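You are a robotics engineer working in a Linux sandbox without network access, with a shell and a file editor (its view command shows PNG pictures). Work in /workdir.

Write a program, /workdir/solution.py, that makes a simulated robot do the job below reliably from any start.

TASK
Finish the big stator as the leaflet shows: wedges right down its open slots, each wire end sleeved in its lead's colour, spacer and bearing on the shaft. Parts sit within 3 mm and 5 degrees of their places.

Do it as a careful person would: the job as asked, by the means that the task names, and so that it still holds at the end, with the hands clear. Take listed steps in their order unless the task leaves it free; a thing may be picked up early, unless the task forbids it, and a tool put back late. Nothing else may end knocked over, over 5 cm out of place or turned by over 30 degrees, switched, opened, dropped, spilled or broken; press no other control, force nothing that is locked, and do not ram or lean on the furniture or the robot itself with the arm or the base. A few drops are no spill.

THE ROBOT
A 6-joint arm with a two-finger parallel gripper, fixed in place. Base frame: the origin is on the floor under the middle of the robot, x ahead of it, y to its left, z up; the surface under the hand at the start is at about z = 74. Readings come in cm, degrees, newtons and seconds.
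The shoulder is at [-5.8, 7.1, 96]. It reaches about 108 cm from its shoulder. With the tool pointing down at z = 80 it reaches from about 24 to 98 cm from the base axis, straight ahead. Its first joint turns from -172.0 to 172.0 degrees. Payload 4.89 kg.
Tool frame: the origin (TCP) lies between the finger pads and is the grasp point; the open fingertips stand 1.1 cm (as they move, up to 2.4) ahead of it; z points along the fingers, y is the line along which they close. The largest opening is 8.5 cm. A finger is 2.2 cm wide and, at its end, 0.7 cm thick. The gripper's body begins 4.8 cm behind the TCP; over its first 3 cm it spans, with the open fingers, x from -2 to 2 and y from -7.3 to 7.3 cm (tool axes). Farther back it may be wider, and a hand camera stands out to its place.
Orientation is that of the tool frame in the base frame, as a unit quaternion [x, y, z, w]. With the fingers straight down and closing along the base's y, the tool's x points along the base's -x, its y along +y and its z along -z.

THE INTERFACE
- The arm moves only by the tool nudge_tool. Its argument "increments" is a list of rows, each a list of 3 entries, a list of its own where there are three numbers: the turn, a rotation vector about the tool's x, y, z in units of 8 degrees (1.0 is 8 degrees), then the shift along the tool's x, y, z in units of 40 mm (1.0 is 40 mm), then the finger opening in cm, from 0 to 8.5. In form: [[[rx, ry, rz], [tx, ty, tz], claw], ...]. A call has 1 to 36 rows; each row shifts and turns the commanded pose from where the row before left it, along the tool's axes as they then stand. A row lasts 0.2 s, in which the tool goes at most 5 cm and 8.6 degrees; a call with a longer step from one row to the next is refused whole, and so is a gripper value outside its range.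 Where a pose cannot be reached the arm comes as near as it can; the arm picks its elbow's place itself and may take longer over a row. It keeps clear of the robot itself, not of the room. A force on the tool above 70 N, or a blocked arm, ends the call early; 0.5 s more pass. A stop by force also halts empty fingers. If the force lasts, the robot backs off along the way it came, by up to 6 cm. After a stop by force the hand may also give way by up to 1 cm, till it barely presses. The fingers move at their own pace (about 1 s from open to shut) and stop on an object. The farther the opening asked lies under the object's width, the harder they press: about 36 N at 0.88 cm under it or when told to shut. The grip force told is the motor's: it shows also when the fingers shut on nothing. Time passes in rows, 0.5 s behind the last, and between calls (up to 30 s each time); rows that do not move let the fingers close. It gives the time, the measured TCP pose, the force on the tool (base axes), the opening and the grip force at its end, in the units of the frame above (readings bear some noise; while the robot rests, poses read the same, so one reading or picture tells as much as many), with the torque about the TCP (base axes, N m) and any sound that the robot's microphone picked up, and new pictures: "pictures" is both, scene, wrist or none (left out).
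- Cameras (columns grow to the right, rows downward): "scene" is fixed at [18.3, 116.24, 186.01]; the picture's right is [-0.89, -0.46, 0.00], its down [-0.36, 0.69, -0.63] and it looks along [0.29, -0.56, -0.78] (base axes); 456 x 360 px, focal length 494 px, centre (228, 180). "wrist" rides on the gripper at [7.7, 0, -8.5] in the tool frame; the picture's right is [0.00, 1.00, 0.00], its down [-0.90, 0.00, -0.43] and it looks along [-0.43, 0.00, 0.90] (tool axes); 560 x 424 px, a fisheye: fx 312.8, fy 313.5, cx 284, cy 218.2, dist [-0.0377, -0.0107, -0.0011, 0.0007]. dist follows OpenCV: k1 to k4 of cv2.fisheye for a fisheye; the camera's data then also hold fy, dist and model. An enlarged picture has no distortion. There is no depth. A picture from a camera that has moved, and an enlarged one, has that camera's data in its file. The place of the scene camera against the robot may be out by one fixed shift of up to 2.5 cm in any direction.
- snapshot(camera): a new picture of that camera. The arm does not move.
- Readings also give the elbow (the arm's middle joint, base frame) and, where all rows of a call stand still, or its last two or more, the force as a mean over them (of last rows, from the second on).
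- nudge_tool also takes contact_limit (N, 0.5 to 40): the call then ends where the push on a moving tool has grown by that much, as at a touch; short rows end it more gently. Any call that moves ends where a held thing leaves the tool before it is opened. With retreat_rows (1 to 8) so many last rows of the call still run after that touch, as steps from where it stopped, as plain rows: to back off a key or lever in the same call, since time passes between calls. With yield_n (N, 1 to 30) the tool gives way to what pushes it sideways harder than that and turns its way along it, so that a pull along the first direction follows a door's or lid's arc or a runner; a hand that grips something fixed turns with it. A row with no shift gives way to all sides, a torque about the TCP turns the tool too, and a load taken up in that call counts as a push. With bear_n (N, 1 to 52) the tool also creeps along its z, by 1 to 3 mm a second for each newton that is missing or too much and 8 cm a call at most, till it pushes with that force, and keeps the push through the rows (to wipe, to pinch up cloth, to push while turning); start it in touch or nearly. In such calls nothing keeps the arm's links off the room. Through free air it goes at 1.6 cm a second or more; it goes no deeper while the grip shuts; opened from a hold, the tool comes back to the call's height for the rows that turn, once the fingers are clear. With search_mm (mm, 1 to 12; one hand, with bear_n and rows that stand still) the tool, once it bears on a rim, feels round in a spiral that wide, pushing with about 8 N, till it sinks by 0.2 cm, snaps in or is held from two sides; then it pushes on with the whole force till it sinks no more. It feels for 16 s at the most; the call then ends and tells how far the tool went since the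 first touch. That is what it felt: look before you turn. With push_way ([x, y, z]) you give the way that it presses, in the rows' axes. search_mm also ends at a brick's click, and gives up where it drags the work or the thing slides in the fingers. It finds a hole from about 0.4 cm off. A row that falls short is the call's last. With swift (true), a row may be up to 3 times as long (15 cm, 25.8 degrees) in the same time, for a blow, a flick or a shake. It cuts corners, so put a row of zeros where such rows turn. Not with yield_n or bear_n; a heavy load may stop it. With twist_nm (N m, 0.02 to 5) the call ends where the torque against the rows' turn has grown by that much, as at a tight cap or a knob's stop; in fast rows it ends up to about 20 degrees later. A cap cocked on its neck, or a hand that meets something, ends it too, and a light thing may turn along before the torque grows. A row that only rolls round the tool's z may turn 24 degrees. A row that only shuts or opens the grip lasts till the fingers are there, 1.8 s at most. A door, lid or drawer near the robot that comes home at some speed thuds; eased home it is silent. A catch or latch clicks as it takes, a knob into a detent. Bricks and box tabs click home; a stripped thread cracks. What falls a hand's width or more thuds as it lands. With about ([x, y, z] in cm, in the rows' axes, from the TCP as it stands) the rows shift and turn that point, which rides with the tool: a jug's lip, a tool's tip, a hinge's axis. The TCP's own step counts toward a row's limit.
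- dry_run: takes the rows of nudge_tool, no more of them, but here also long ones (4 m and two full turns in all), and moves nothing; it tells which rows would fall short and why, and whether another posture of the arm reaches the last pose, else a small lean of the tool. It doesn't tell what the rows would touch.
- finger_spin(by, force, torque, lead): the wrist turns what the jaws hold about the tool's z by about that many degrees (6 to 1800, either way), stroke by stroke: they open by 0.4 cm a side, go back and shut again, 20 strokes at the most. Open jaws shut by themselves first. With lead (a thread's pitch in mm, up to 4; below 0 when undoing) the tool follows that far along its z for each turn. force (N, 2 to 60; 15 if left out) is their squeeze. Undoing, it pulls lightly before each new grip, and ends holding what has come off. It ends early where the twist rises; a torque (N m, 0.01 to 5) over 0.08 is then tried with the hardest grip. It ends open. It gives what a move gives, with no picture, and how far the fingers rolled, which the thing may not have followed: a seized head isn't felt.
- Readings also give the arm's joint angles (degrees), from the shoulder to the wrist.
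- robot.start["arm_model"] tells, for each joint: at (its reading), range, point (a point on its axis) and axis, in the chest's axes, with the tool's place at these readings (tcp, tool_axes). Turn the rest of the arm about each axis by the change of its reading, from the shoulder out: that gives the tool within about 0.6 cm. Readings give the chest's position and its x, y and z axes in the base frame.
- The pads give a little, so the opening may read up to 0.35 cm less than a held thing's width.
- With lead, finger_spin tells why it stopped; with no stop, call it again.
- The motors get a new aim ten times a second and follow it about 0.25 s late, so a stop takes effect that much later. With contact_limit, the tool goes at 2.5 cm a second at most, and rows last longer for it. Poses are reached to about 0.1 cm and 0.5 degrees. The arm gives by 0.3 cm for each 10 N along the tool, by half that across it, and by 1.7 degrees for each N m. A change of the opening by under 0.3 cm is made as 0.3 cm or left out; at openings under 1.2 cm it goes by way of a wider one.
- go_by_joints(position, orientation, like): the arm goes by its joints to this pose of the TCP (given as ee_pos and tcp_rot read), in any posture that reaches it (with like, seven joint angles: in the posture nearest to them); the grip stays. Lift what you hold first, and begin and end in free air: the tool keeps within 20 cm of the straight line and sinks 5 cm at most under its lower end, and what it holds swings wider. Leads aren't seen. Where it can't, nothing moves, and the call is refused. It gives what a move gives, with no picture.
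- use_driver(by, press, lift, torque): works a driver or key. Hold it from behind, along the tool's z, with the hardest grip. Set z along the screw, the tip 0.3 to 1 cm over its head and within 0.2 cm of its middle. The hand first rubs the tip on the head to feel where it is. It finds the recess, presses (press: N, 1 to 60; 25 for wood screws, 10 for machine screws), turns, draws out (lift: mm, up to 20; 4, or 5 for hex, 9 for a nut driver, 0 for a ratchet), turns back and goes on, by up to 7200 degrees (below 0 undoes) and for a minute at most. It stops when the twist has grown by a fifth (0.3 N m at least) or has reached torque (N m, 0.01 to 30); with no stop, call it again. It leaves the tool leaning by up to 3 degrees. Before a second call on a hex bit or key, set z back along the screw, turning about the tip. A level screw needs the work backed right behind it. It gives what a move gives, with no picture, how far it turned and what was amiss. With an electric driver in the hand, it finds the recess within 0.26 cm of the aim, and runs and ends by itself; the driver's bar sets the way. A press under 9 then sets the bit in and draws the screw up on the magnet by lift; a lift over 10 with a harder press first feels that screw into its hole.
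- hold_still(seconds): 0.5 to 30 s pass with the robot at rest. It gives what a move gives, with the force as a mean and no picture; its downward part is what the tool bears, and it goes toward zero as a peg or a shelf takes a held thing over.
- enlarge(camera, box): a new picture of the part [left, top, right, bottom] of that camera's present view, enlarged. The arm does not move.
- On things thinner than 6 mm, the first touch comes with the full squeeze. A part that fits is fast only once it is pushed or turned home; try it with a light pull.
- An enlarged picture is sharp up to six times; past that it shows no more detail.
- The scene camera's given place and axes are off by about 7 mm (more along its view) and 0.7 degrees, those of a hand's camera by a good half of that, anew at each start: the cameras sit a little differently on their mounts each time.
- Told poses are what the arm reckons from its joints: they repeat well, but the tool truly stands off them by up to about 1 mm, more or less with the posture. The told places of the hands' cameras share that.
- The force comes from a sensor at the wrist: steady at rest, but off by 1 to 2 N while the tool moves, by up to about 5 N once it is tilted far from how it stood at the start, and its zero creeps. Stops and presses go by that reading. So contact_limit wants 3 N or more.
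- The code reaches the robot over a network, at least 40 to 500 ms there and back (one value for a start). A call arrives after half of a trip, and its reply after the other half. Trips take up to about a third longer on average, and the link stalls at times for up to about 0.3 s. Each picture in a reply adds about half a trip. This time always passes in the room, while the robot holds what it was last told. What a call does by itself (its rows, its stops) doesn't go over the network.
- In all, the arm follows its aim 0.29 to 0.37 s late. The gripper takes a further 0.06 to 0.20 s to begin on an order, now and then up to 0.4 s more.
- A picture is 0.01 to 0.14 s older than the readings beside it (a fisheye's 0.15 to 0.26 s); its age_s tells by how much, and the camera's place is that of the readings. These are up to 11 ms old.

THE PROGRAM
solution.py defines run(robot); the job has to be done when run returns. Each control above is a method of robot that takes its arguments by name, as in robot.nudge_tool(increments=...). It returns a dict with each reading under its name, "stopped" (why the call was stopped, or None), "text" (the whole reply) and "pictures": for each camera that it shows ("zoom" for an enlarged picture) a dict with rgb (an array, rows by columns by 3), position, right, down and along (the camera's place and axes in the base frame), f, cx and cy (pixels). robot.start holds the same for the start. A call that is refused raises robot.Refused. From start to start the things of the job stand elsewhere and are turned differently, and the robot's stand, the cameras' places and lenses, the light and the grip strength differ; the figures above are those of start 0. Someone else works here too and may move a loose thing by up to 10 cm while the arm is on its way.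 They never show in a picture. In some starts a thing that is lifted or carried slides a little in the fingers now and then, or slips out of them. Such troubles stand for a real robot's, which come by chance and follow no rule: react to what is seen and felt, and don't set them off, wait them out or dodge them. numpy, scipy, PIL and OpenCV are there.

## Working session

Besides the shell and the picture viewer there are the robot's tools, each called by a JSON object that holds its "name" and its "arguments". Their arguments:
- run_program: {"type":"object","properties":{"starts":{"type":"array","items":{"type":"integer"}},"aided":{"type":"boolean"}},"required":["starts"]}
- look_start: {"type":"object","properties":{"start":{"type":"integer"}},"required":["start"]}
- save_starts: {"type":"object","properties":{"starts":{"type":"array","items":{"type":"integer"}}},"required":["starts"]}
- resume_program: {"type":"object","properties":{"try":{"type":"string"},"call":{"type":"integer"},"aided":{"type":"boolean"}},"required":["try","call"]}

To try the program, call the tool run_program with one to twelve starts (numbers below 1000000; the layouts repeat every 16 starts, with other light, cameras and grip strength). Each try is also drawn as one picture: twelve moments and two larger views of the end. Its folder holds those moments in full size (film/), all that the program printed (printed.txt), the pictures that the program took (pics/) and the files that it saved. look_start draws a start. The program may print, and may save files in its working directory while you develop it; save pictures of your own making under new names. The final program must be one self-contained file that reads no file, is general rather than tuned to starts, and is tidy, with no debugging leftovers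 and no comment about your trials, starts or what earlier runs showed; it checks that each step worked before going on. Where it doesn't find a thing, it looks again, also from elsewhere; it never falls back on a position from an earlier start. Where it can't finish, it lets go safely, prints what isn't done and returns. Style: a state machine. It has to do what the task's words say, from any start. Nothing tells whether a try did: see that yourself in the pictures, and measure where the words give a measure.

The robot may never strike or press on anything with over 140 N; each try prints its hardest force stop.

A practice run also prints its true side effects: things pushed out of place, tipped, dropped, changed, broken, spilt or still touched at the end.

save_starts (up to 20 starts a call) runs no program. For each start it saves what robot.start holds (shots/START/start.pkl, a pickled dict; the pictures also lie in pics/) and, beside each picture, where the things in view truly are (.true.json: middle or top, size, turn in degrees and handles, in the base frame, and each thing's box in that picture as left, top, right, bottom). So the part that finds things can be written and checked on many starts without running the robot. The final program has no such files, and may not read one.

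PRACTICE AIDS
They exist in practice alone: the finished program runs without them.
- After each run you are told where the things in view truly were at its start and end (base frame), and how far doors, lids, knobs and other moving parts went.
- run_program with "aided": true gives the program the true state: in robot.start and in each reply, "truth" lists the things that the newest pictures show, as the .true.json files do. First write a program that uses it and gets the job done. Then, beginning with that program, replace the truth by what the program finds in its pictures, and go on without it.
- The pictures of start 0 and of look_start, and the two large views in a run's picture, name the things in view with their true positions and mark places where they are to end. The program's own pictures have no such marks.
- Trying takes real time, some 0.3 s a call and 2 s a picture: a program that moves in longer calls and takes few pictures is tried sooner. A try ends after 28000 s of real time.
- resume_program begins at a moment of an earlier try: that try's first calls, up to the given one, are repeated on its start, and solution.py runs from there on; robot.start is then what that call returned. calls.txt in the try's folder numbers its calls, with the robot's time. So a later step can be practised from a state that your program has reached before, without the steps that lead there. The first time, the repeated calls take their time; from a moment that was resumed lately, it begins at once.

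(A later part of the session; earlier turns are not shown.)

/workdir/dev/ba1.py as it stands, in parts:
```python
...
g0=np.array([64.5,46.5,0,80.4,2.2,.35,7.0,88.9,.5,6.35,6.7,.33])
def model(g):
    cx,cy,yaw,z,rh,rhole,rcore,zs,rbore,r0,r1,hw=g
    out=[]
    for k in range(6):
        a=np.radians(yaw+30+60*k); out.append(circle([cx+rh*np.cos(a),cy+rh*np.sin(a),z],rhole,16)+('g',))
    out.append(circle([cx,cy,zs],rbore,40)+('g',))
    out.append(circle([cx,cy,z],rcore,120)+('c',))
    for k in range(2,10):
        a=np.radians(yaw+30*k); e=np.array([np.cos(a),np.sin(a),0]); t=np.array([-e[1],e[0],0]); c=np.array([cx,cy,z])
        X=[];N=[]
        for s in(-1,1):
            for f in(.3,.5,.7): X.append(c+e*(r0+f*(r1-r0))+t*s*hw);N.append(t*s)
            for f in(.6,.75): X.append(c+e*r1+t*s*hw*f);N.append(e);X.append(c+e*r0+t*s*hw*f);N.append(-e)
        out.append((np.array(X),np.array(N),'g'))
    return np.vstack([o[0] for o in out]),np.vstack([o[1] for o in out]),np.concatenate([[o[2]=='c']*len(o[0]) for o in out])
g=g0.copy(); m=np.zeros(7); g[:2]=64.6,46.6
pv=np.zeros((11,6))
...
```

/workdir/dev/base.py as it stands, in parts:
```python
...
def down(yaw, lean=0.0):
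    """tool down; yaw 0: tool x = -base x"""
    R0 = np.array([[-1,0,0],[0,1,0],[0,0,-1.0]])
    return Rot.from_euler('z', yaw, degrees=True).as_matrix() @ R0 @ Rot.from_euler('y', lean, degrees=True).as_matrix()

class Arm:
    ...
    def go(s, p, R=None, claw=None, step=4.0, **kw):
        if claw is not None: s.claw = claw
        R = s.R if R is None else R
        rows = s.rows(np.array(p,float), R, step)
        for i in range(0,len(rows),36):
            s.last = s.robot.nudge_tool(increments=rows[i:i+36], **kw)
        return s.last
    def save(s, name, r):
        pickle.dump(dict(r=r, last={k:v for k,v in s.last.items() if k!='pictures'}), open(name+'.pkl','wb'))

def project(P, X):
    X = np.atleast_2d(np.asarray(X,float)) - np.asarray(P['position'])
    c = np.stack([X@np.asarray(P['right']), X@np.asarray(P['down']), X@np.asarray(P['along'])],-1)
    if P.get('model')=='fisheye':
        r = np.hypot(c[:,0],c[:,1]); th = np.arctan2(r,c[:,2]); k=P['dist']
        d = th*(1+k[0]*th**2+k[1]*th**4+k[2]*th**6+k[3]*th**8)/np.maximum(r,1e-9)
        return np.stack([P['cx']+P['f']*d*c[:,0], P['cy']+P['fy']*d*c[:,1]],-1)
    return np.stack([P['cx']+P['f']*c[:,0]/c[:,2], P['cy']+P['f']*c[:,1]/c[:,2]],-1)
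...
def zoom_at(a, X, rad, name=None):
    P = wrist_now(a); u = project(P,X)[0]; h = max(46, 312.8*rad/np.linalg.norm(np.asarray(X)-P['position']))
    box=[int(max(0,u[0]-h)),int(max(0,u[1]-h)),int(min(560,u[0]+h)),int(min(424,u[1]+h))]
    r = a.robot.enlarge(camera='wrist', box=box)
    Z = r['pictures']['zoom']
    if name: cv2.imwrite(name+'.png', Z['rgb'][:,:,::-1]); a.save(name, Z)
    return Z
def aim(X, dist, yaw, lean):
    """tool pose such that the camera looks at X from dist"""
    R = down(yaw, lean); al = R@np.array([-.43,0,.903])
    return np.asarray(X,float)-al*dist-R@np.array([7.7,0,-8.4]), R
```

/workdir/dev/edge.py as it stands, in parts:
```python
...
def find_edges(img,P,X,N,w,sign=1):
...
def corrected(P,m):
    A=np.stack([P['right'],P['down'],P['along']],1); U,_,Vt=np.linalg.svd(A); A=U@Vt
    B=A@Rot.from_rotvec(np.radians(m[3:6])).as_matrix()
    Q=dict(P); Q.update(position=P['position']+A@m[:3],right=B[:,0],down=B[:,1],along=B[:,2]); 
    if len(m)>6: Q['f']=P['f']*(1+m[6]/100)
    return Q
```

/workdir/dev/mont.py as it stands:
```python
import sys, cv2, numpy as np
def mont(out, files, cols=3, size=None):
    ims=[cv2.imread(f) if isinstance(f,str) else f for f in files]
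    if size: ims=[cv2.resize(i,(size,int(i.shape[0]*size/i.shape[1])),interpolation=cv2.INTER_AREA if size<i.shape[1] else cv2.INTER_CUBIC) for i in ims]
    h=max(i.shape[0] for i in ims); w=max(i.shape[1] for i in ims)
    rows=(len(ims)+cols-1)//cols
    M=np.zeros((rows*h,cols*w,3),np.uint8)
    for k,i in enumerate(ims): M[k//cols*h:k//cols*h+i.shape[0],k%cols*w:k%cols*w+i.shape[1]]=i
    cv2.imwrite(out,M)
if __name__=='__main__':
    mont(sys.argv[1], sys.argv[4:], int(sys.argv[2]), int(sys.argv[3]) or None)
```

View /workdir/m.png

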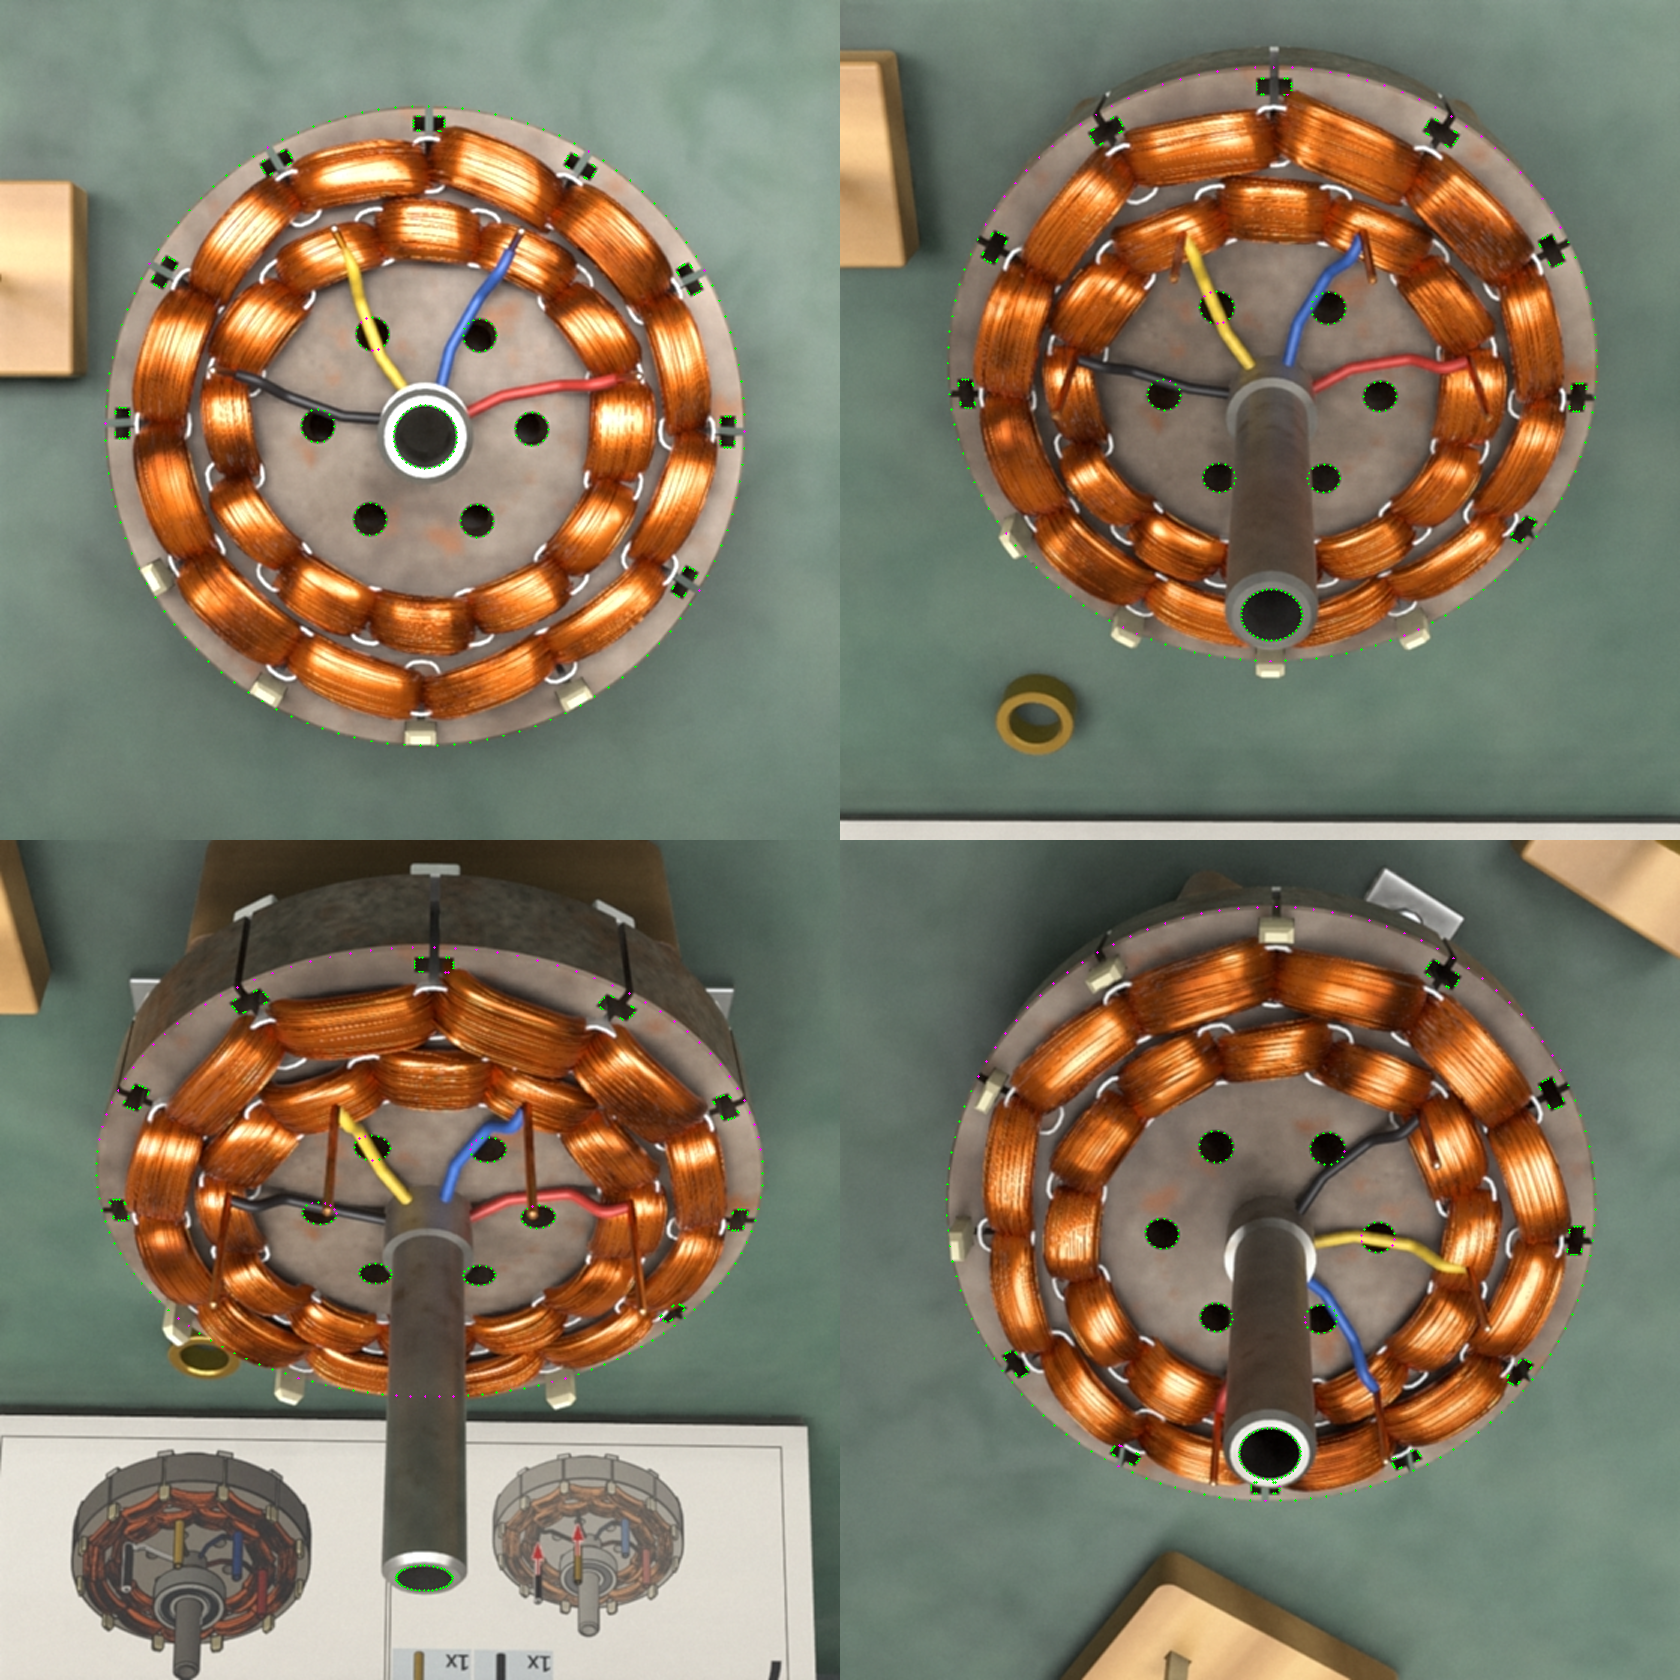

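```bash
cd /workdir && cat > dev/e4.py <<'EOF'
def run(robot):
    a = Arm(robot)
    a.go([60,46,98], down(0,0))
    def show(tag, r):
        P=r['pictures'].get('wrist') if r.get('pictures') else None
        print(tag, r['time_s'], r['ee_pos'], r['tcp_rot'], r['force'], r['gripper_width'], r['finger_force'], (P['position'],P['along'],P['right']) if P else '')
    r=robot.snapshot(camera='wrist'); print(r.keys(), r['pictures']['wrist']['position'])
    for i in range(2):
        r=robot.hold_still(seconds=0.5); show('still',r)
    print(r['text'])
    for i in range(2):
        r=robot.nudge_tool(increments=[[[0,0,0],[0,0,0],8.5]],pictures='wrist'); show('zero',r)
    for d in (0.02,0.02,0.02,0.05,-0.05,-0.02,0.1,-0.1,1,-1):
        r=robot.nudge_tool(increments=[[[0,0,0],[d/4,0,0],8.5]],pictures='wrist'); show(f'x {d}',r)
    for d in (0.2,0.2,-0.4):
        r=robot.nudge_tool(increments=[[[0,d/8,0],[0,0,0],8.5]],pictures='wrist'); show(f'ry {d}',r)
    for c in (4,2,1.2,0.6,0):
        r=robot.nudge_tool(increments=[[[0,0,0],[0,0,0],c]],pictures='wrist'); show(f'c {c}',r)
    r=robot.enlarge(camera='wrist',box=[224,190,344,310])
    P=robot.start['pictures']['scene']; u=project(P,[60,46,103])[0]
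    r=robot.enlarge(camera='scene',box=[int(u[0]-50),int(u[1]-40),int(u[0]+50),int(u[1]+40)])
EOF
cat dev/base.py dev/e4.py > solution.py
```

```text
(no output)
```

{"name": "run_program", "arguments": {"starts": [0]}}

```text
start 0: the program ran to its end; ended at 37 s after 26 calls; force stops 0; side effects: none; picture: runs/005_start0/film.png
truly, at the start (base frame, cm): red sleeve middle [60.9, 31.6, 77.3], turned -90.0 degrees; yellow sleeve middle [60.9, 35.4, 77.3], turned -90.0 degrees; brass spacer middle [77.8, 39.5, 74.5], turned 85.0 degrees; sealed bearing middle [69.8, 28.7, 74.6], turned 85.0 degrees
truly, at the end (base frame, cm): slot wedge middle [58.5, 62.0, 76.2], turned -93.0 degrees; slot wedge middle [54.1, 73.1, 76.2], turned -93.0 degrees; slot wedge middle [53.9, 69.5, 76.2], turned -93.0 degrees; slot wedge middle [53.7, 65.9, 76.2], turned -93.0 degrees; slot wedge middle [53.5, 62.3, 76.2], turned -93.0 degrees; slot wedge middle [59.1, 72.8, 76.2], turned -93.0 degrees; slot wedge middle [58.9, 69.2, 76.2], turned -93.0 degrees; slot wedge middle [58.7, 65.6, 76.2], turned -93.0 degrees; red sleeve middle [60.9, 31.6, 77.3], turned -90.0 degrees; blue sleeve middle [61.0, 24.0, 77.3], turned -90.0 degrees; yellow sleeve middle [60.9, 35.4, 77.3], turned -90.0 degrees; black sleeve middle [61.0, 27.8, 77.3], turned -90.0 degrees; brass spacer middle [77.8, 39.5, 74.5], turned 85.0 degrees; sealed bearing middle [69.8, 28.7, 74.6], turned 85.0 degrees; big unfinished stator middle [64.5, 46.5, 82.1], turned -90.0 degrees; sleeve peg block middle [61.0, 29.7, 75.5], turned -90.0 degrees
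, 0.0, 0.0] [-0.5, 0.1, -0.3] 8.52 0.0 (array([ 52.24,  46.04, 106.41]), array([ 4.299e-01, -2.000e-04, -9.029e-01]), array([1.e-03, 1.e+00, 3.e-04]))
x 0.1 18.0 [59.85, 46.04, 98.03] [0.001, 1.0, 0.0, 0.0] [-0.5, 0.0, -0.1] 8.52 0.1 (array([ 52.24,  46.04, 106.41]), array([ 4.299e-01, -2.000e-04, -9.029e-01]), array([1.e-03, 1.e+00, 3.e-04]))
x -0.1 19.4 [59.85, 46.04, 98.03] [0.001, 1.0, 0.0, 0.0] [-0.4, 0.1, -0.4] 8.52 0.1 (array([ 52.24,  46.04, 106.41]), array([ 4.299e-01, -2.000e-04, -9.029e-01]), array([1.e-03, 1.e+00, 3.e-04]))
x 1 20.8 [58.95, 45.97, 98.04] [0.001, 1.0, 0.0, 0.0] [0.4, 0.4, 0.1] 8.52 0.0 (array([ 51.32,  46.  , 106.42]), array([ 4.302e-01,  3.000e-04, -9.027e-01]), array([8.e-04, 1.e+00, 6.e-04]))
x -1 22.2 [59.92, 46.0, 98.0] [0.001, 1.0, 0.0, -0.001] [-0.3, -0.3, -1.0] 8.52 0.0 (array([ 52.32,  46.01, 106.4 ]), array([ 4.291e-01, -3.000e-04, -9.032e-01]), array([1.3e-03, 1.0e+00, 4.0e-04]))
ry 0.2 23.5 [59.92, 45.96, 97.97] [0.001, 1.0, 0.0, 0.0] [-0.2, -0.1, -0.9] 8.52 0.0 (array([ 52.31,  45.97, 106.37]), array([ 4.296e-01, -2.000e-04, -9.030e-01]), array([1.3e-03, 1.0e+00, 5.0e-04]))
ry 0.2 24.9 [59.92, 45.97, 97.98] [0.001, 1.0, -0.002, -0.004] [-0.3, 0.3, -0.2] 8.52 0.1 (array([ 52.39,  46.04, 106.43]), array([ 0.4229, -0.0039, -0.9062]), array([ 0.0012,  1.    , -0.0037]))
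ry -0.4 26.2 [59.93, 45.97, 97.97] [0.001, 1.0, 0.0, 0.0] [-0.5, 0.6, -0.9] 8.52 0.0 (array([ 52.32,  45.98, 106.36]), array([ 4.301e-01,  1.000e-04, -9.028e-01]), array([1.2e-03, 1.0e+00, 7.0e-04]))
c 4 28.4 [59.92, 45.96, 97.98] [0.001, 1.0, 0.0, 0.0] [-0.3, 0.4, -0.9] 4.0 0.0 (array([ 52.32,  45.97, 106.37]), array([ 4.301e-01,  1.000e-04, -9.028e-01]), array([1.2e-03, 1.0e+00, 7.0e-04]))
c 2 30.2 [59.92, 45.96, 97.98] [0.001, 1.0, 0.0, 0.0] [-0.3, 0.6, -1.0] 2.0 0.0 (array([ 52.31,  45.97, 106.37]), array([ 4.300e-01,  1.000e-04, -9.029e-01]), array([1.2e-03, 1.0e+00, 7.0e-04]))
c 1.2 31.8 [59.92, 45.96, 97.98] [0.001, 1.0, 0.0, 0.0] [-0.3, 0.8, -1.1] 1.2 0.0 (array([ 52.31,  45.97, 106.37]), array([ 0.43  ,  0.    , -0.9029]), array([1.2e-03, 1.0e+00, 6.0e-04]))
c 0.6 33.8 [59.92, 45.96, 97.98] [0.001, 1.0, 0.0, 0.0] [-0.2, 0.6, -1.1] 0.64 0.1 (array([ 52.31,  45.97, 106.37]), array([ 4.300e-01,  1.000e-04, -9.029e-01]), array([1.2e-03, 1.0e+00, 7.0e-04]))
c 0 35.5 [59.92, 45.96, 97.98] [0.001, 1.0, 0.0, 0.0] [-0.3, 0.3, -1.1] 0.0 26.7 (array([ 52.31,  45.97, 106.37]), array([ 4.300e-01,  1.000e-04, -9.029e-01]), array([1.2e-03, 1.0e+00, 7.0e-04]))
```

```bash
cd /workdir; sed -e 's/array//g; s/  */ /g' runs/005_start0/printed.txt | head -30 | cut -c1-250; ls runs/005_start0/pics | tail -5; D=runs/005_start0/pics; python3 dev/mont.py m.png 3 0 $(ls $D/*wrist.png | tail -1) $(ls $D/*zoom.png)
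```

```text
dict_keys(['stopped', 'text', 'taken', 'pictures']) [ 52.43 45.98 106.39]
still 4.7 [59.99, 45.95, 98.07] [0.001, 1.0, 0.0, 0.0] [-0.9, 0.4, -0.7] 8.52 0.1 
still 6.0 [59.99, 45.95, 98.07] [0.001, 1.0, 0.0, 0.0] [-0.6, 0.2, -0.7] 8.52 0.0 
time_s: 6.0
ee_pos: [59.99, 45.95, 98.07]
tcp_rot: [0.001, 1.0, 0.0, 0.0]
force: [-0.6, 0.2, -0.7]
mean force: [-0.55, 0.23, -0.77]
wrist_torque: [-0.04, -0.07, 0.0]
gripper_width: 8.52
finger_force: 0.0
joint angles: [29.5, 30.9, 0.0, 74.3, 105.1, 90.0, 29.6]
elbow: [24.61, 11.29, 132.49]
chest position: [-0.01, -0.01, 96.0]
chest axes: [[1.0, 0.0, 0.0], [0.0, 1.0, 0.0], [0.0, 0.0, 1.0]]
zero 7.2 [59.99, 45.95, 98.07] [0.001, 1.0, 0.0, 0.0] [-0.6, 0.2, -0.7] 8.52 0.2 (([ 52.4 , 45.99, 106.39]), ([ 0.4299, 0. , -0.9029]), ([7.e-04, 1.e+00, 4.e-04]))
zero 8.6 [59.99, 45.95, 98.07] [0.001, 1.0, 0.0, 0.0] [-0.5, 0.1, -0.7] 8.52 0.0 (([ 52.4 , 45.99, 106.39]), ([ 0.4299, 0. , -0.9029]), ([7.e-04, 1.e+00, 4.e-04]))
x 0.02 9.9 [59.99, 45.95, 98.07] [0.001, 1.0, 0.0, 0.0] [-0.5, 0.2, -0.5] 8.52 0.1 (([ 52.4 , 45.99, 106.39]), ([ 0.4299, 0. , -0.9029]), ([7.e-04, 1.e+00, 4.e-04]))
x 0.02 11.2 [59.99, 45.95, 98.07] [0.001, 1.0, 0.0, 0.0] [-0.5, 0.3, -0.8] 8.52 0.2 (([ 52.4 , 45.99, 106.39]), ([ 0.4299, 0. , -0.9029]), ([7.e-04, 1.e+00, 4.e-04]))
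x 0.02 12.6 [59.99, 45.95, 98.07] [0.001, 1.0, 0.0, 0.0] [-0.5, 0.1, -1.0] 8.52 0.1 (([ 52.4 , 45.99, 106.39]), ([ 0.4299, 0. , -0.9029]), ([7.e-04, 1.e+00, 4.e-04]))
x 0.05 13.9 [59.84, 46.04, 98.03] [0.001, 1.0, 0.0, 0.0] [-0.1, 0.0, -0.1] 8.52 0.1 (([ 52.24, 46.04, 106.41]), ([ 4.299e-01, -2.000e-04, -9.029e-01]), ([1.e-03, 1.e+00, 3.e-04]))
x -0.05 15.3 [59.85, 46.04, 98.03] [0.001, 1.0, 0.0, 0.0] [-0.4, 0.1, -0.2] 8.52 0.0 (([ 52.24, 46.04, 106.41]), ([ 4.299e-01, -2.000e-04, -9.029e-01]), ([1.e-03, 1.e+00, 3.e-04]))
x -0.02 16.6 [59.85, 46.04, 98.03] [0.001, 1.0, 0.0, 0.0] [-0.5, 0.1, -0.3] 8.52 0.0 (([ 52.24, 46.04, 106.41]), ([ 4.299e-01, -2.000e-04, -9.029e-01]), ([1.e-03, 1.e+00, 3.e-04]))
x 0.1 18.0 [59.85, 46.04, 98.03] [0.001, 1.0, 0.0, 0.0] [-0.5, 0.0, -0.1] 8.52 0.1 (([ 52.24, 46.04, 106.41]), ([ 4.299e-01, -2.000e-04, -9.029e-01]), ([1.e-03, 1.e+00, 3.e-04]))
x -0.1 19.4 [59.85, 46.04, 98.03] [0.001, 1.0, 0.0, 0.0] [-0.4, 0.1, -0.4] 8.52 0.1 (([ 52.24, 46.04, 106.41]), ([ 4.299e-01, -2.000e-04, -9.029e-01]), ([1.e-03, 1.e+00, 3.e-04]))
x 1 20.8 [58.95, 45.97, 98.04] [0.001, 1.0, 0.0, 0.0] [0.4, 0.4, 0.1] 8.52 0.0 (([ 51.32, 46. , 106.42]), ([ 4.302e-01, 3.000e-04, -9.027e-01]), ([8.e-04, 1.e+00, 6.e-04]))
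x -1 22.2 [59.92, 46.0, 98.0] [0.001, 1.0, 0.0, -0.001] [-0.3, -0.3, -1.0] 8.52 0.0 (([ 52.32, 46.01, 106.4 ]), ([ 4.291e-01, -3.000e-04, -9.032e-01]), ([1.3e-03, 1.0e+00, 4.0e-04]))
ry 0.2 23.5 [59.92, 45.96, 97.97] [0.001, 1.0, 0.0, 0.0] [-0.2, -0.1, -0.9] 8.52 0.0 (([ 52.31, 45.97, 106.37]), ([ 4.296e-01, -2.000e-04, -9.030e-01]), ([1.3e-03, 1.0e+00, 5.0e-04]))
ry 0.2 24.9 [59.92, 45.97, 97.98] [0.001, 1.0, -0.002, -0.004] [-0.3, 0.3, -0.2] 8.52 0.1 (([ 52.39, 46.04, 106.43]), ([ 0.4229, -0.0039, -0.9062]), ([ 0.0012, 1. , -0.0037]))
ry -0.4 26.2 [59.93, 45.97, 97.97] [0.001, 1.0, 0.0, 0.0] [-0.5, 0.6, -0.9] 8.52 0.0 (([ 52.32, 45.98, 106.36]), ([ 4.301e-01, 1.000e-04, -9.028e-01]), ([1.2e-03, 1.0e+00, 7.0e-04]))
030_wrist.png
031_zoom.json
031_zoom.png
032_zoom.json
032_zoom.png
```

View /workdir/m.png

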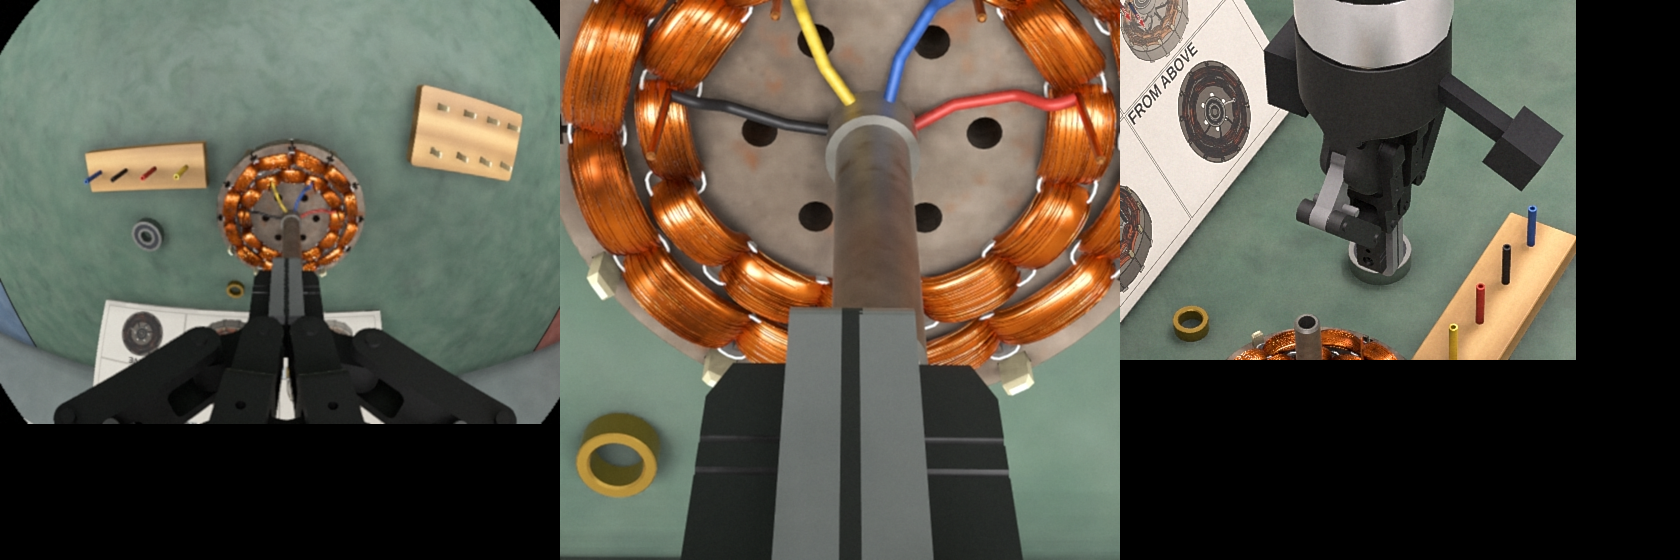

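```bash
cd /workdir && cat > dev/e5.py <<'EOF'
def run(robot):
    a = Arm(robot)
    a.go([61,46.5,98], down(0,0)); a.go([61,46.5,98], down(0,0))
    log=[]; cmd=np.zeros(3)
    def mv(d,n=1,tag='',hold=0,**kw):
        nonlocal cmd
        rows=[[[0,0,0],[float(x)/4/n for x in d],8.5]]*n+[[[0,0,0],[0,0,0],8.5]]*hold
        r=robot.nudge_tool(increments=rows,**kw); cmd=cmd+d
        if tag:
            Z=robot.enlarge(camera='wrist',box=[190,120,380,310])['pictures']['zoom']
            log.append((tag,cmd.copy(),{k:v for k,v in r.items() if k!='pictures'},Z))
    for d in ([1,0,0],[-1,0,0],[0,1,0],[0,-1,0],[0,0,1],[0,0,-1]):
        d=np.array(d,float)
        for n in (1,8):
            mv(-d); mv(d,n,f'{d} n{n}')
    for n in (1,4,16):
        for rep in range(2):
            mv(np.array([0,0,-2.])); mv(np.array([0,0,1.]),n,f'down1 n{n}'); mv(np.array([0,0,1.]),n,f'down2 n{n}')
    for x in (0.02,0.02,0.02,0.02,-0.08):
        mv(np.array([x,0,-1.])); mv(np.array([0,0,1.]),2,f'x{x}')
    for x in (0.02,0.02,0.02,0.02,-0.08):
        mv(np.array([0,x,-1.])); mv(np.array([0,0,1.]),2,f'y{x}')
    mv(np.array([0,0,-1.])); mv(np.array([0,0,1.]),2,f'hold',hold=10)
    mv(np.array([0,0,-1.])); mv(np.array([0,0,1.]),2,f'contact',contact_limit=5)
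    pickle.dump(log,open('log.pkl','wb'))
EOF
cat dev/base.py dev/e5.py > solution.py
```

```text
(no output)
```

{"name": "run_program", "arguments": {"starts": [0]}}

```text
start 0: the program ran to its end; ended at 130 s after 104 calls; force stops 0; side effects: none; picture: runs/006_start0/film.png
truly, at the start (base frame, cm): red sleeve middle [60.9, 31.6, 77.3], turned -90.0 degrees; yellow sleeve middle [60.9, 35.4, 77.3], turned -90.0 degrees; brass spacer middle [77.8, 39.5, 74.5], turned 85.0 degrees; sealed bearing middle [69.8, 28.7, 74.6], turned 85.0 degrees
truly, at the end (base frame, cm): slot wedge middle [58.5, 62.0, 76.2], turned -93.0 degrees; slot wedge middle [54.1, 73.1, 76.2], turned -93.0 degrees; slot wedge middle [53.9, 69.5, 76.2], turned -93.0 degrees; slot wedge middle [53.7, 65.9, 76.2], turned -93.0 degrees; slot wedge middle [53.5, 62.3, 76.2], turned -93.0 degrees; slot wedge middle [59.1, 72.8, 76.2], turned -93.0 degrees; slot wedge middle [58.9, 69.2, 76.2], turned -93.0 degrees; slot wedge middle [58.7, 65.6, 76.2], turned -93.0 degrees; red sleeve middle [60.9, 31.6, 77.3], turned -90.0 degrees; blue sleeve middle [61.0, 24.0, 77.3], turned -90.0 degrees; yellow sleeve middle [60.9, 35.4, 77.3], turned -90.0 degrees; black sleeve middle [61.0, 27.8, 77.3], turned -90.0 degrees; brass spacer middle [77.8, 39.5, 74.5], turned 85.0 degrees; sealed bearing middle [69.8, 28.7, 74.6], turned 85.0 degrees; big unfinished stator middle [64.5, 46.5, 82.1], turned -90.0 degrees; sleeve peg block middle [61.0, 29.7, 75.5], turned -90.0 degrees
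```

```bash
cd /workdir; cat > dev/an5.py <<'EOF'
from edge import *
import glob
log=pickle.load(open(sorted(glob.glob('runs/*/log.pkl'))[-1],'rb'))
src=open('dev/ba1.py').read(); exec(src[src.index('def model'):src.index('g=g0.copy')])
g=np.array([64.59,46.48,-.069,80.441,2.359,.364,7.045,88.9,.489,6.511,6.831,.341]); m=np.array([-0.083,-0.254,-0.276,-0.269,-0.205,-0.566,-0.874])
X,N,isc=model(g); out=[]
for tag,cmd,r,Z in log:
    G=cv2.cvtColor(Z['rgb'],cv2.COLOR_RGB2GRAY).astype(float); C=Z['rgb'][...,0].astype(float)-Z['rgb'][...,1]
    P0=corrected(Z,m); x=np.zeros(3)
    for w in(4,2):
        P=dict(P0,position=P0['position']+x)
        u,n,s=find_edges(G,P,X,N,w); ok=(s>8)&~isc
        x=least_squares(lambda x:((project(dict(P0,position=P0['position']+x),X)-u)*n).sum(1)[ok],x,loss='cauchy',f_scale=.4).x
    A=np.stack([Z['right'],Z['down'],Z['along']],1)
    if not out: A0=A
    tcp=Z['position']-A@np.array([0,-3.3,-10.85])
    c=cmd*[-1,1,-1]
    out.append(np.r_[tcp-c,np.array(r['ee_pos'])-c,np.degrees(Rot.from_matrix(A@A0.T).as_rotvec()),x])
out=np.array(out); out-=np.median(out,0)
np.set_printoptions(precision=2,suppress=True,floatmode='fixed',sign=' ')
print('tcp from cam (mm) | ee_pos (mm) | rot deg | true-told cam (mm)')
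for (tag,*_),o in zip(log,out): print(f'{tag:18s}',o[:3]*10,o[3:6]*10,o[6:9],o[9:]*10)
EOF
python3 dev/an5.py
```

```text
tcp from cam (mm) | ee_pos (mm) | rot deg | true-told cam (mm)
[1. 0. 0.] n1      [-0.10 -0.11 -0.10] [-0.10 -0.20 -0.15] [-0.01 -0.01  0.00] [-0.08  0.03 -0.01]
[1. 0. 0.] n8      [ 0.39  0.09 -0.30] [ 0.30  0.10 -0.25] [-0.01  0.00  0.00] [-0.02  0.01 -0.10]
[-1.  0.  0.] n1   [ 0.47  0.20 -0.52] [ 0.20  0.10 -0.75] [-0.00  0.01  0.00] [-0.23 -0.17 -0.01]
[-1.  0.  0.] n8   [-0.01  0.31 -0.50] [-0.20  0.30 -0.45] [ 0.01 -0.00  0.00] [-0.08 -0.13  0.01]
[0. 1. 0.] n1      [-0.03  0.39 -0.32] [-0.10  0.30 -0.25] [-0.01  0.01  0.01] [ 0.02 -0.10  0.04]
[0. 1. 0.] n8      [ 0.19  0.21 -0.40] [ 0.20  0.00 -0.45] [ 0.00 -0.00  0.01] [-0.09 -0.16 -0.03]
[ 0. -1.  0.] n1   [ 0.09 -0.62 -0.40] [ 0.00 -0.50 -0.45] [ 0.00  0.00 -0.01] [ 0.02  0.17  0.07]
[ 0. -1.  0.] n8   [-0.09  0.40 -0.50] [-0.30  0.60 -0.45] [ 0.01 -0.01 -0.01] [-0.07  0.06  0.05]
[0. 0. 1.] n1      [ 0.00 -0.09  0.00] [ 0.00 -0.20 -0.15] [ 0.01 -0.01  0.00] [-0.06 -0.00 -0.03]
[0. 0. 1.] n8      [ 0.09  0.01  0.30] [-0.20 -0.20  0.25] [ 0.01 -0.00  0.00] [-0.14 -0.09  0.07]
[ 0.  0. -1.] n1   [ 0.29  0.21 -0.00] [ 0.10  0.00 -0.05] [ 0.01 -0.00  0.00] [-0.21 -0.18 -0.00]
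[ 0.  0. -1.] n8   [ 0.20  0.11 -0.20] [ 0.00  0.10 -0.15] [ 0.01 -0.01  0.00] [-0.17 -0.10  0.04]
down1 n1           [-0.02  0.19 -0.41] [-0.10  0.10 -0.35] [-0.01  0.01  0.00] [ 0.08 -0.15  0.11]
down2 n1           [-0.03 -0.02 -0.43] [ 0.10 -0.10 -0.45] [-0.01  0.02 -0.00] [ 0.03  0.03  0.08]
down1 n1           [-0.11 -0.02 -0.30] [ 0.00  0.20 -0.15] [-0.00  0.00 -0.01] [ 0.16  0.06  0.05]
down2 n1           [ 0.07 -0.01 -0.32] [-0.10  0.00 -0.25] [ 0.00  0.01 -0.00] [-0.03  0.00 -0.03]
down1 n4           [-0.11 -0.01 -0.00] [-0.10 -0.20 -0.05] [ 0.00  0.00 -0.01] [ 0.11 -0.01  0.01]
down2 n4           [-0.01  0.08 -0.60] [-0.10 -0.10 -0.35] [-0.01  0.00 -0.00] [-0.05 -0.10  0.23]
down1 n4           [ 0.00 -0.10  0.00] [-0.20  0.00  0.05] [ 0.00 -0.01  0.00] [ 0.00  0.13  0.08]
down2 n4           [-0.12 -0.03 -0.52] [ 0.00  0.00 -0.05] [-0.01  0.01 -0.01] [ 0.09  0.07  0.21]
down1 n16          [-0.13  0.08  0.58] [-0.10  0.00  0.35] [-0.00  0.01 -0.01] [ 0.16 -0.05 -0.16]
down2 n16          [-0.22 -0.03  0.89] [-0.10 -0.20  0.65] [-0.01  0.01 -0.01] [ 0.11  0.04 -0.06]
down1 n16          [ 0.20  0.31  1.10] [-0.20  0.10  1.05] [ 0.00 -0.01  0.01] [-0.20 -0.25 -0.11]
down2 n16          [ 0.01  0.21  1.21] [ 0.00  0.10  1.35] [ 0.00 -0.01  0.01] [-0.12 -0.18  0.18]
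x0.02              [ 0.21  0.21  1.61] [ 0.00  0.00  1.75] [ 0.00 -0.01  0.01] [-0.15 -0.18  0.20]
x0.02              [ 0.41  0.21  0.91] [ 0.30  0.00  0.95] [ 0.00 -0.01  0.01] [-0.14 -0.18  0.16]
x0.02              [-0.22 -0.19  1.59] [-0.10 -0.50  1.35] [ 0.01  0.01 -0.00] [ 0.19 -0.06 -0.12]
x0.02              [ 0.08 -0.21  1.28] [ 0.20 -0.10  1.05] [ 0.00  0.01  0.00] [ 0.18  0.01 -0.16]
x-0.08             [ 0.00  0.08  1.80] [ 0.00  0.10  1.25] [-0.00 -0.00 -0.01] [ 0.03  0.09 -0.25]
y0.02              [ 0.10 -0.12  2.10] [ 0.00 -0.00  1.85] [-0.00 -0.00 -0.01] [ 0.03  0.15 -0.21]
y0.02              [ 0.30 -0.22  1.70] [ 0.20 -0.20  1.45] [-0.00 -0.00 -0.01] [-0.03  0.12 -0.22]
y0.02              [ 0.30 -0.42  1.40] [ 0.20 -0.50  1.25] [-0.00 -0.00 -0.01] [ 0.02  0.14 -0.21]
y0.02              [-0.12  0.39  1.89] [ 0.00  0.30  1.65] [-0.01  0.01  0.00] [ 0.07 -0.01 -0.13]
y-0.08             [-0.22 -0.01  1.29] [-0.30  0.00  1.15] [-0.00  0.01 -0.00] [ 0.02  0.05 -0.08]
hold               [-0.21 -0.01  1.70] [ 0.00  0.10  1.75] [ 0.00 -0.00 -0.00] [ 0.07  0.11  0.00]
contact            [-0.11 -0.01  1.70] [ 0.00  0.10  1.55] [-0.00  0.00 -0.00] [-0.00  0.14  0.00]
```

{"name": "save_starts", "arguments": {"starts": [16,17,18,19,20,21,22,23,24,25,26,27,28,29,30,31,32,33,34,35]}}

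```text
shots/16: start.pkl, pics/000_scene.true.json, pics/000_wrist.true.json
shots/17: start.pkl, pics/000_scene.true.json, pics/000_wrist.true.json
shots/18: start.pkl, pics/000_scene.true.json, pics/000_wrist.true.json
shots/19: start.pkl, pics/000_scene.true.json, pics/000_wrist.true.json
shots/20: start.pkl, pics/000_scene.true.json, pics/000_wrist.true.json
shots/21: start.pkl, pics/000_scene.true.json, pics/000_wrist.true.json
shots/22: start.pkl, pics/000_scene.true.json, pics/000_wrist.true.json
shots/23: start.pkl, pics/000_scene.true.json, pics/000_wrist.true.json
shots/24: start.pkl, pics/000_scene.true.json, pics/000_wrist.true.json
shots/25: start.pkl, pics/000_scene.true.json, pics/000_wrist.true.json
shots/26: start.pkl, pics/000_scene.true.json, pics/000_wrist.true.json
shots/27: start.pkl, pics/000_scene.true.json, pics/000_wrist.true.json
shots/28: start.pkl, pics/000_scene.true.json, pics/000_wrist.true.json
shots/29: start.pkl, pics/000_scene.true.json, pics/000_wrist.true.json
shots/30: start.pkl, pics/000_scene.true.json, pics/000_wrist.true.json
shots/31: start.pkl, pics/000_scene.true.json, pics/000_wrist.true.json
shots/32: start.pkl, pics/000_scene.true.json, pics/000_wrist.true.json
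shots/33: start.pkl, pics/000_scene.true.json, pics/000_wrist.true.json
shots/34: start.pkl, pics/000_scene.true.json, pics/000_wrist.true.json
shots/35: start.pkl, pics/000_scene.true.json, pics/000_wrist.true.json
```

```bash
cd /workdir; cat > dev/coarse.py <<'EOF'
def plan_view(P, centre, half, z, step):
    n=int(round(half/step)); g=np.arange(-n,n+1)*step
    X,Y=np.meshgrid(centre[0]+g,centre[1]+g,indexing='ij')
    pts=np.stack([X.ravel(),Y.ravel(),np.full(X.size,z)],1)
    u=project(P,pts).astype(np.float32).reshape(*X.shape,2)-.5
    front=((pts-P['position'])@P['along']>1).reshape(X.shape)
    u[~front]=-10
    return cv2.remap(P['rgb'],u[...,0],u[...,1],cv2.INTER_LINEAR), X, Y
def find_stator(P):
    step=.3
    im,X,Y=plan_view(P,(45,0),90,81,step); f=im.astype(np.float32)+6
    cop=np.clip((np.log(f[...,0]/f[...,1])-.15)/.3,0,1)*np.clip((np.log(f[...,1]/f[...,2])-.1)/.3,0,1)
    g=np.arange(-32,33)*step; r=np.hypot(*np.meshgrid(g,g)); ang=np.arctan2(*np.meshgrid(g,g))
    mean=lambda k: cv2.filter2D(cop,-1,(k/k.sum()).astype(np.float32))
    ring=np.min([mean((r>3.8)&(r<6.2)&(np.cos(ang-a)>.5)) for a in np.arange(6)*np.pi/3],0)
    s=ring-mean(r<2.7)*.7-mean((r>7.5)&(r<9.5))*.7
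    i=np.unravel_index(np.argmax(s),s.shape)
    s2=np.where(np.hypot(X-X[i],Y-Y[i])>8,s,-1).max()
    return np.array([X[i],Y[i]]),s[i],s2
EOF
cat > dev/t1.py <<'EOF'
import sys; sys.path.insert(0,'dev')
from base import *
import json
exec(open('dev/coarse.py').read())
for s in range(36):
    d=pickle.load(open(f'shots/{s}/start.pkl','rb'))
    T={t['name']:t for c in('scene','wrist') for t in json.load(open(f'shots/{s}/pics/000_{c}.true.json'))['things']}
    c,a,b=find_stator(d['pictures']['scene'])
    print(s,c.round(1),round(a,2),round(b,2),[(T[k]['centre'][:2],T[k]['yaw']) for k in('big unfinished stator','stator leaflet','brass spacer') if k in T])
EOF
python3 dev/t1.py
```

```text
0 [63.9 45.3] 0.61 0.02 [([77.8, 39.5], 85.0)]
1 [75.9 27. ] 0.68 0.0 [([74.5, 26.5], -90.0), ([84.3, 16.0], 133.0)]
2 [72.3 28.5] 0.69 0.08 [([69.5, 31.5], -90.0), ([78.3, 11.3], 62.0)]
3 [65.4 32.7] 0.56 0.15 [([64.5, 31.5], -90.0), ([72.8, 4.7], -86.0)]
4 [63.9 29.4] 0.73 0.07 [([76.1, 5.5], -130.0)]
5 [71.1 33.9] 0.71 0.01 [([74.6, 20.7], -13.0)]
6 [70.8 45.3] 0.66 0.1 [([79.8, 34.9], -22.0)]
7 [71.4 45.6] 0.67 0.0 [([75.2, 25.0], 30.0)]
8 [69.  27.9] 0.72 0.01 [([65.7, 14.5], 178.0)]
9 [65.7 34.5] 0.72 0.01 [([64.5, 36.5], -90.0), ([71.6, 23.6], -176.0)]
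10 [63.6 43.8] 0.75 0.05 [([62.2, 43.1], -45.0), ([72.8, 31.5], -146.0)]
11 [ 64.8 -21.6] 0.76 0.06 [([69.0, -34.6], 104.0)]
12 [68.7 33.6] 0.64 0.02 [([80.6, 30.1], 166.0)]
13 [65.4 44.4] 0.76 0.01 [([68.2, 32.4], -82.0)]
14 [68.7 38.1] 0.75 0.0 [([64.5, 36.5], -90.0), ([72.0, 25.4], -25.0)]
15 [66.3 42. ] 0.63 0.04 [([57.2, 23.2], 120.0)]
16 [65.1 49.5] 0.54 0.0 [([77.8, 39.5], 85.0)]
17 [76.8 25.5] 0.75 0.1 [([84.3, 16.1], 133.0)]
18 [67.8 30.3] 0.69 0.0 [([69.5, 31.5], -90.0), ([78.3, 11.3], 62.0)]
19 [66.3 29.7] 0.73 0.01 [([64.5, 31.5], -90.0), ([72.8, 4.8], -86.0)]
20 [65.4 30.6] 0.61 0.01 [([76.1, 5.5], -130.0)]
21 [69.9 32.4] 0.66 0.01 [([74.6, 20.7], -13.0)]
22 [70.2 46.8] 0.64 0.0 [([69.5, 46.5], -90.0), ([79.8, 34.9], -22.0)]
23 [70.8 39.9] 0.59 0.02 [([75.2, 25.0], 30.0)]
24 [71.4 25.8] 0.73 0.15 [([69.5, 26.5], -90.0), ([65.7, 14.5], 178.0)]
25 [66.3 35.7] 0.74 0.01 [([71.6, 23.6], -176.0)]
26 [63.3 43.8] 0.66 0.05 [([62.2, 43.1], -45.0), ([72.8, 31.5], -146.0)]
27 [ 67.2 -22.5] 0.77 0.01 [([69.0, -34.6], 104.0)]
28 [69.6 37.5] 0.71 0.05 [([69.5, 36.5], -90.0), ([80.6, 30.1], 166.0)]
29 [64.8 44.7] 0.68 0.09 [([68.2, 32.4], -82.0)]
30 [65.7 36.9] 0.75 0.0 [([72.0, 25.4], -25.0)]
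31 [65.1 44.4] 0.7 0.02 [([64.5, 41.5], -90.0), ([57.2, 23.2], 120.0)]
32 [67.8 44.4] 0.66 0.0 [([64.5, 46.5], -90.0), ([77.8, 39.5], 85.0)]
33 [73.8 23.1] 0.65 0.07 [([74.5, 26.5], -90.0), ([84.3, 16.0], 133.0)]
34 [70.8 30. ] 0.71 0.0 [([78.3, 11.3], 62.0)]
35 [63.9 32.1] 0.7 0.01 [([64.5, 31.5], -90.0), ([72.8, 4.7], -86.0)]
```

```bash
cd /workdir && cat > dev/e6.py <<'EOF'
def run(robot):
    a = Arm(robot)
    c,_,_=find_stator(robot.start['pictures']['scene'])
    az=np.degrees(np.arctan2(c[1],c[0])); S=np.r_[c,81]
    p,R=aim(S,40,az,8); a.go(p,R)
    P=robot.snapshot(camera='wrist')['pictures']['wrist']; a.save('over',P)
    c,_,_=find_stator(P); S=np.r_[c,82]
    for k,(yaw,lean,d) in enumerate([(0,10,27),(-80,0,25),(0,-20,27),(80,0,25)]):
        p,R = aim(S,d,az+yaw,lean)
        r=a.go(p,R); a.last=robot.hold_still(seconds=0.5)
        if 'reach' in r['text']: print('reach',k)
        zoom_at(a,S,8,f'v{k}')
    p,R=aim(S,40,az,8); a.go(p,R)
    yaw=45 if abs(az-34.7)<1.5 and abs(np.hypot(*c)-75.7)<1.5 else 0
    d=np.array([np.cos(np.radians(yaw)),np.sin(np.radians(yaw)),0])
    a.go(S+[0,0,24]-d*5,down(yaw,-25))
    r=robot.enlarge(camera='wrist',box=[100,20,460,320]); a.save('leaf',r['pictures']['zoom']); cv2.imwrite('leaf.png',r['pictures']['zoom']['rgb'][::-1,::-1,::-1])
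EOF
cat dev/base.py dev/coarse.py dev/e6.py > solution.py
```

```text
(no output)
```

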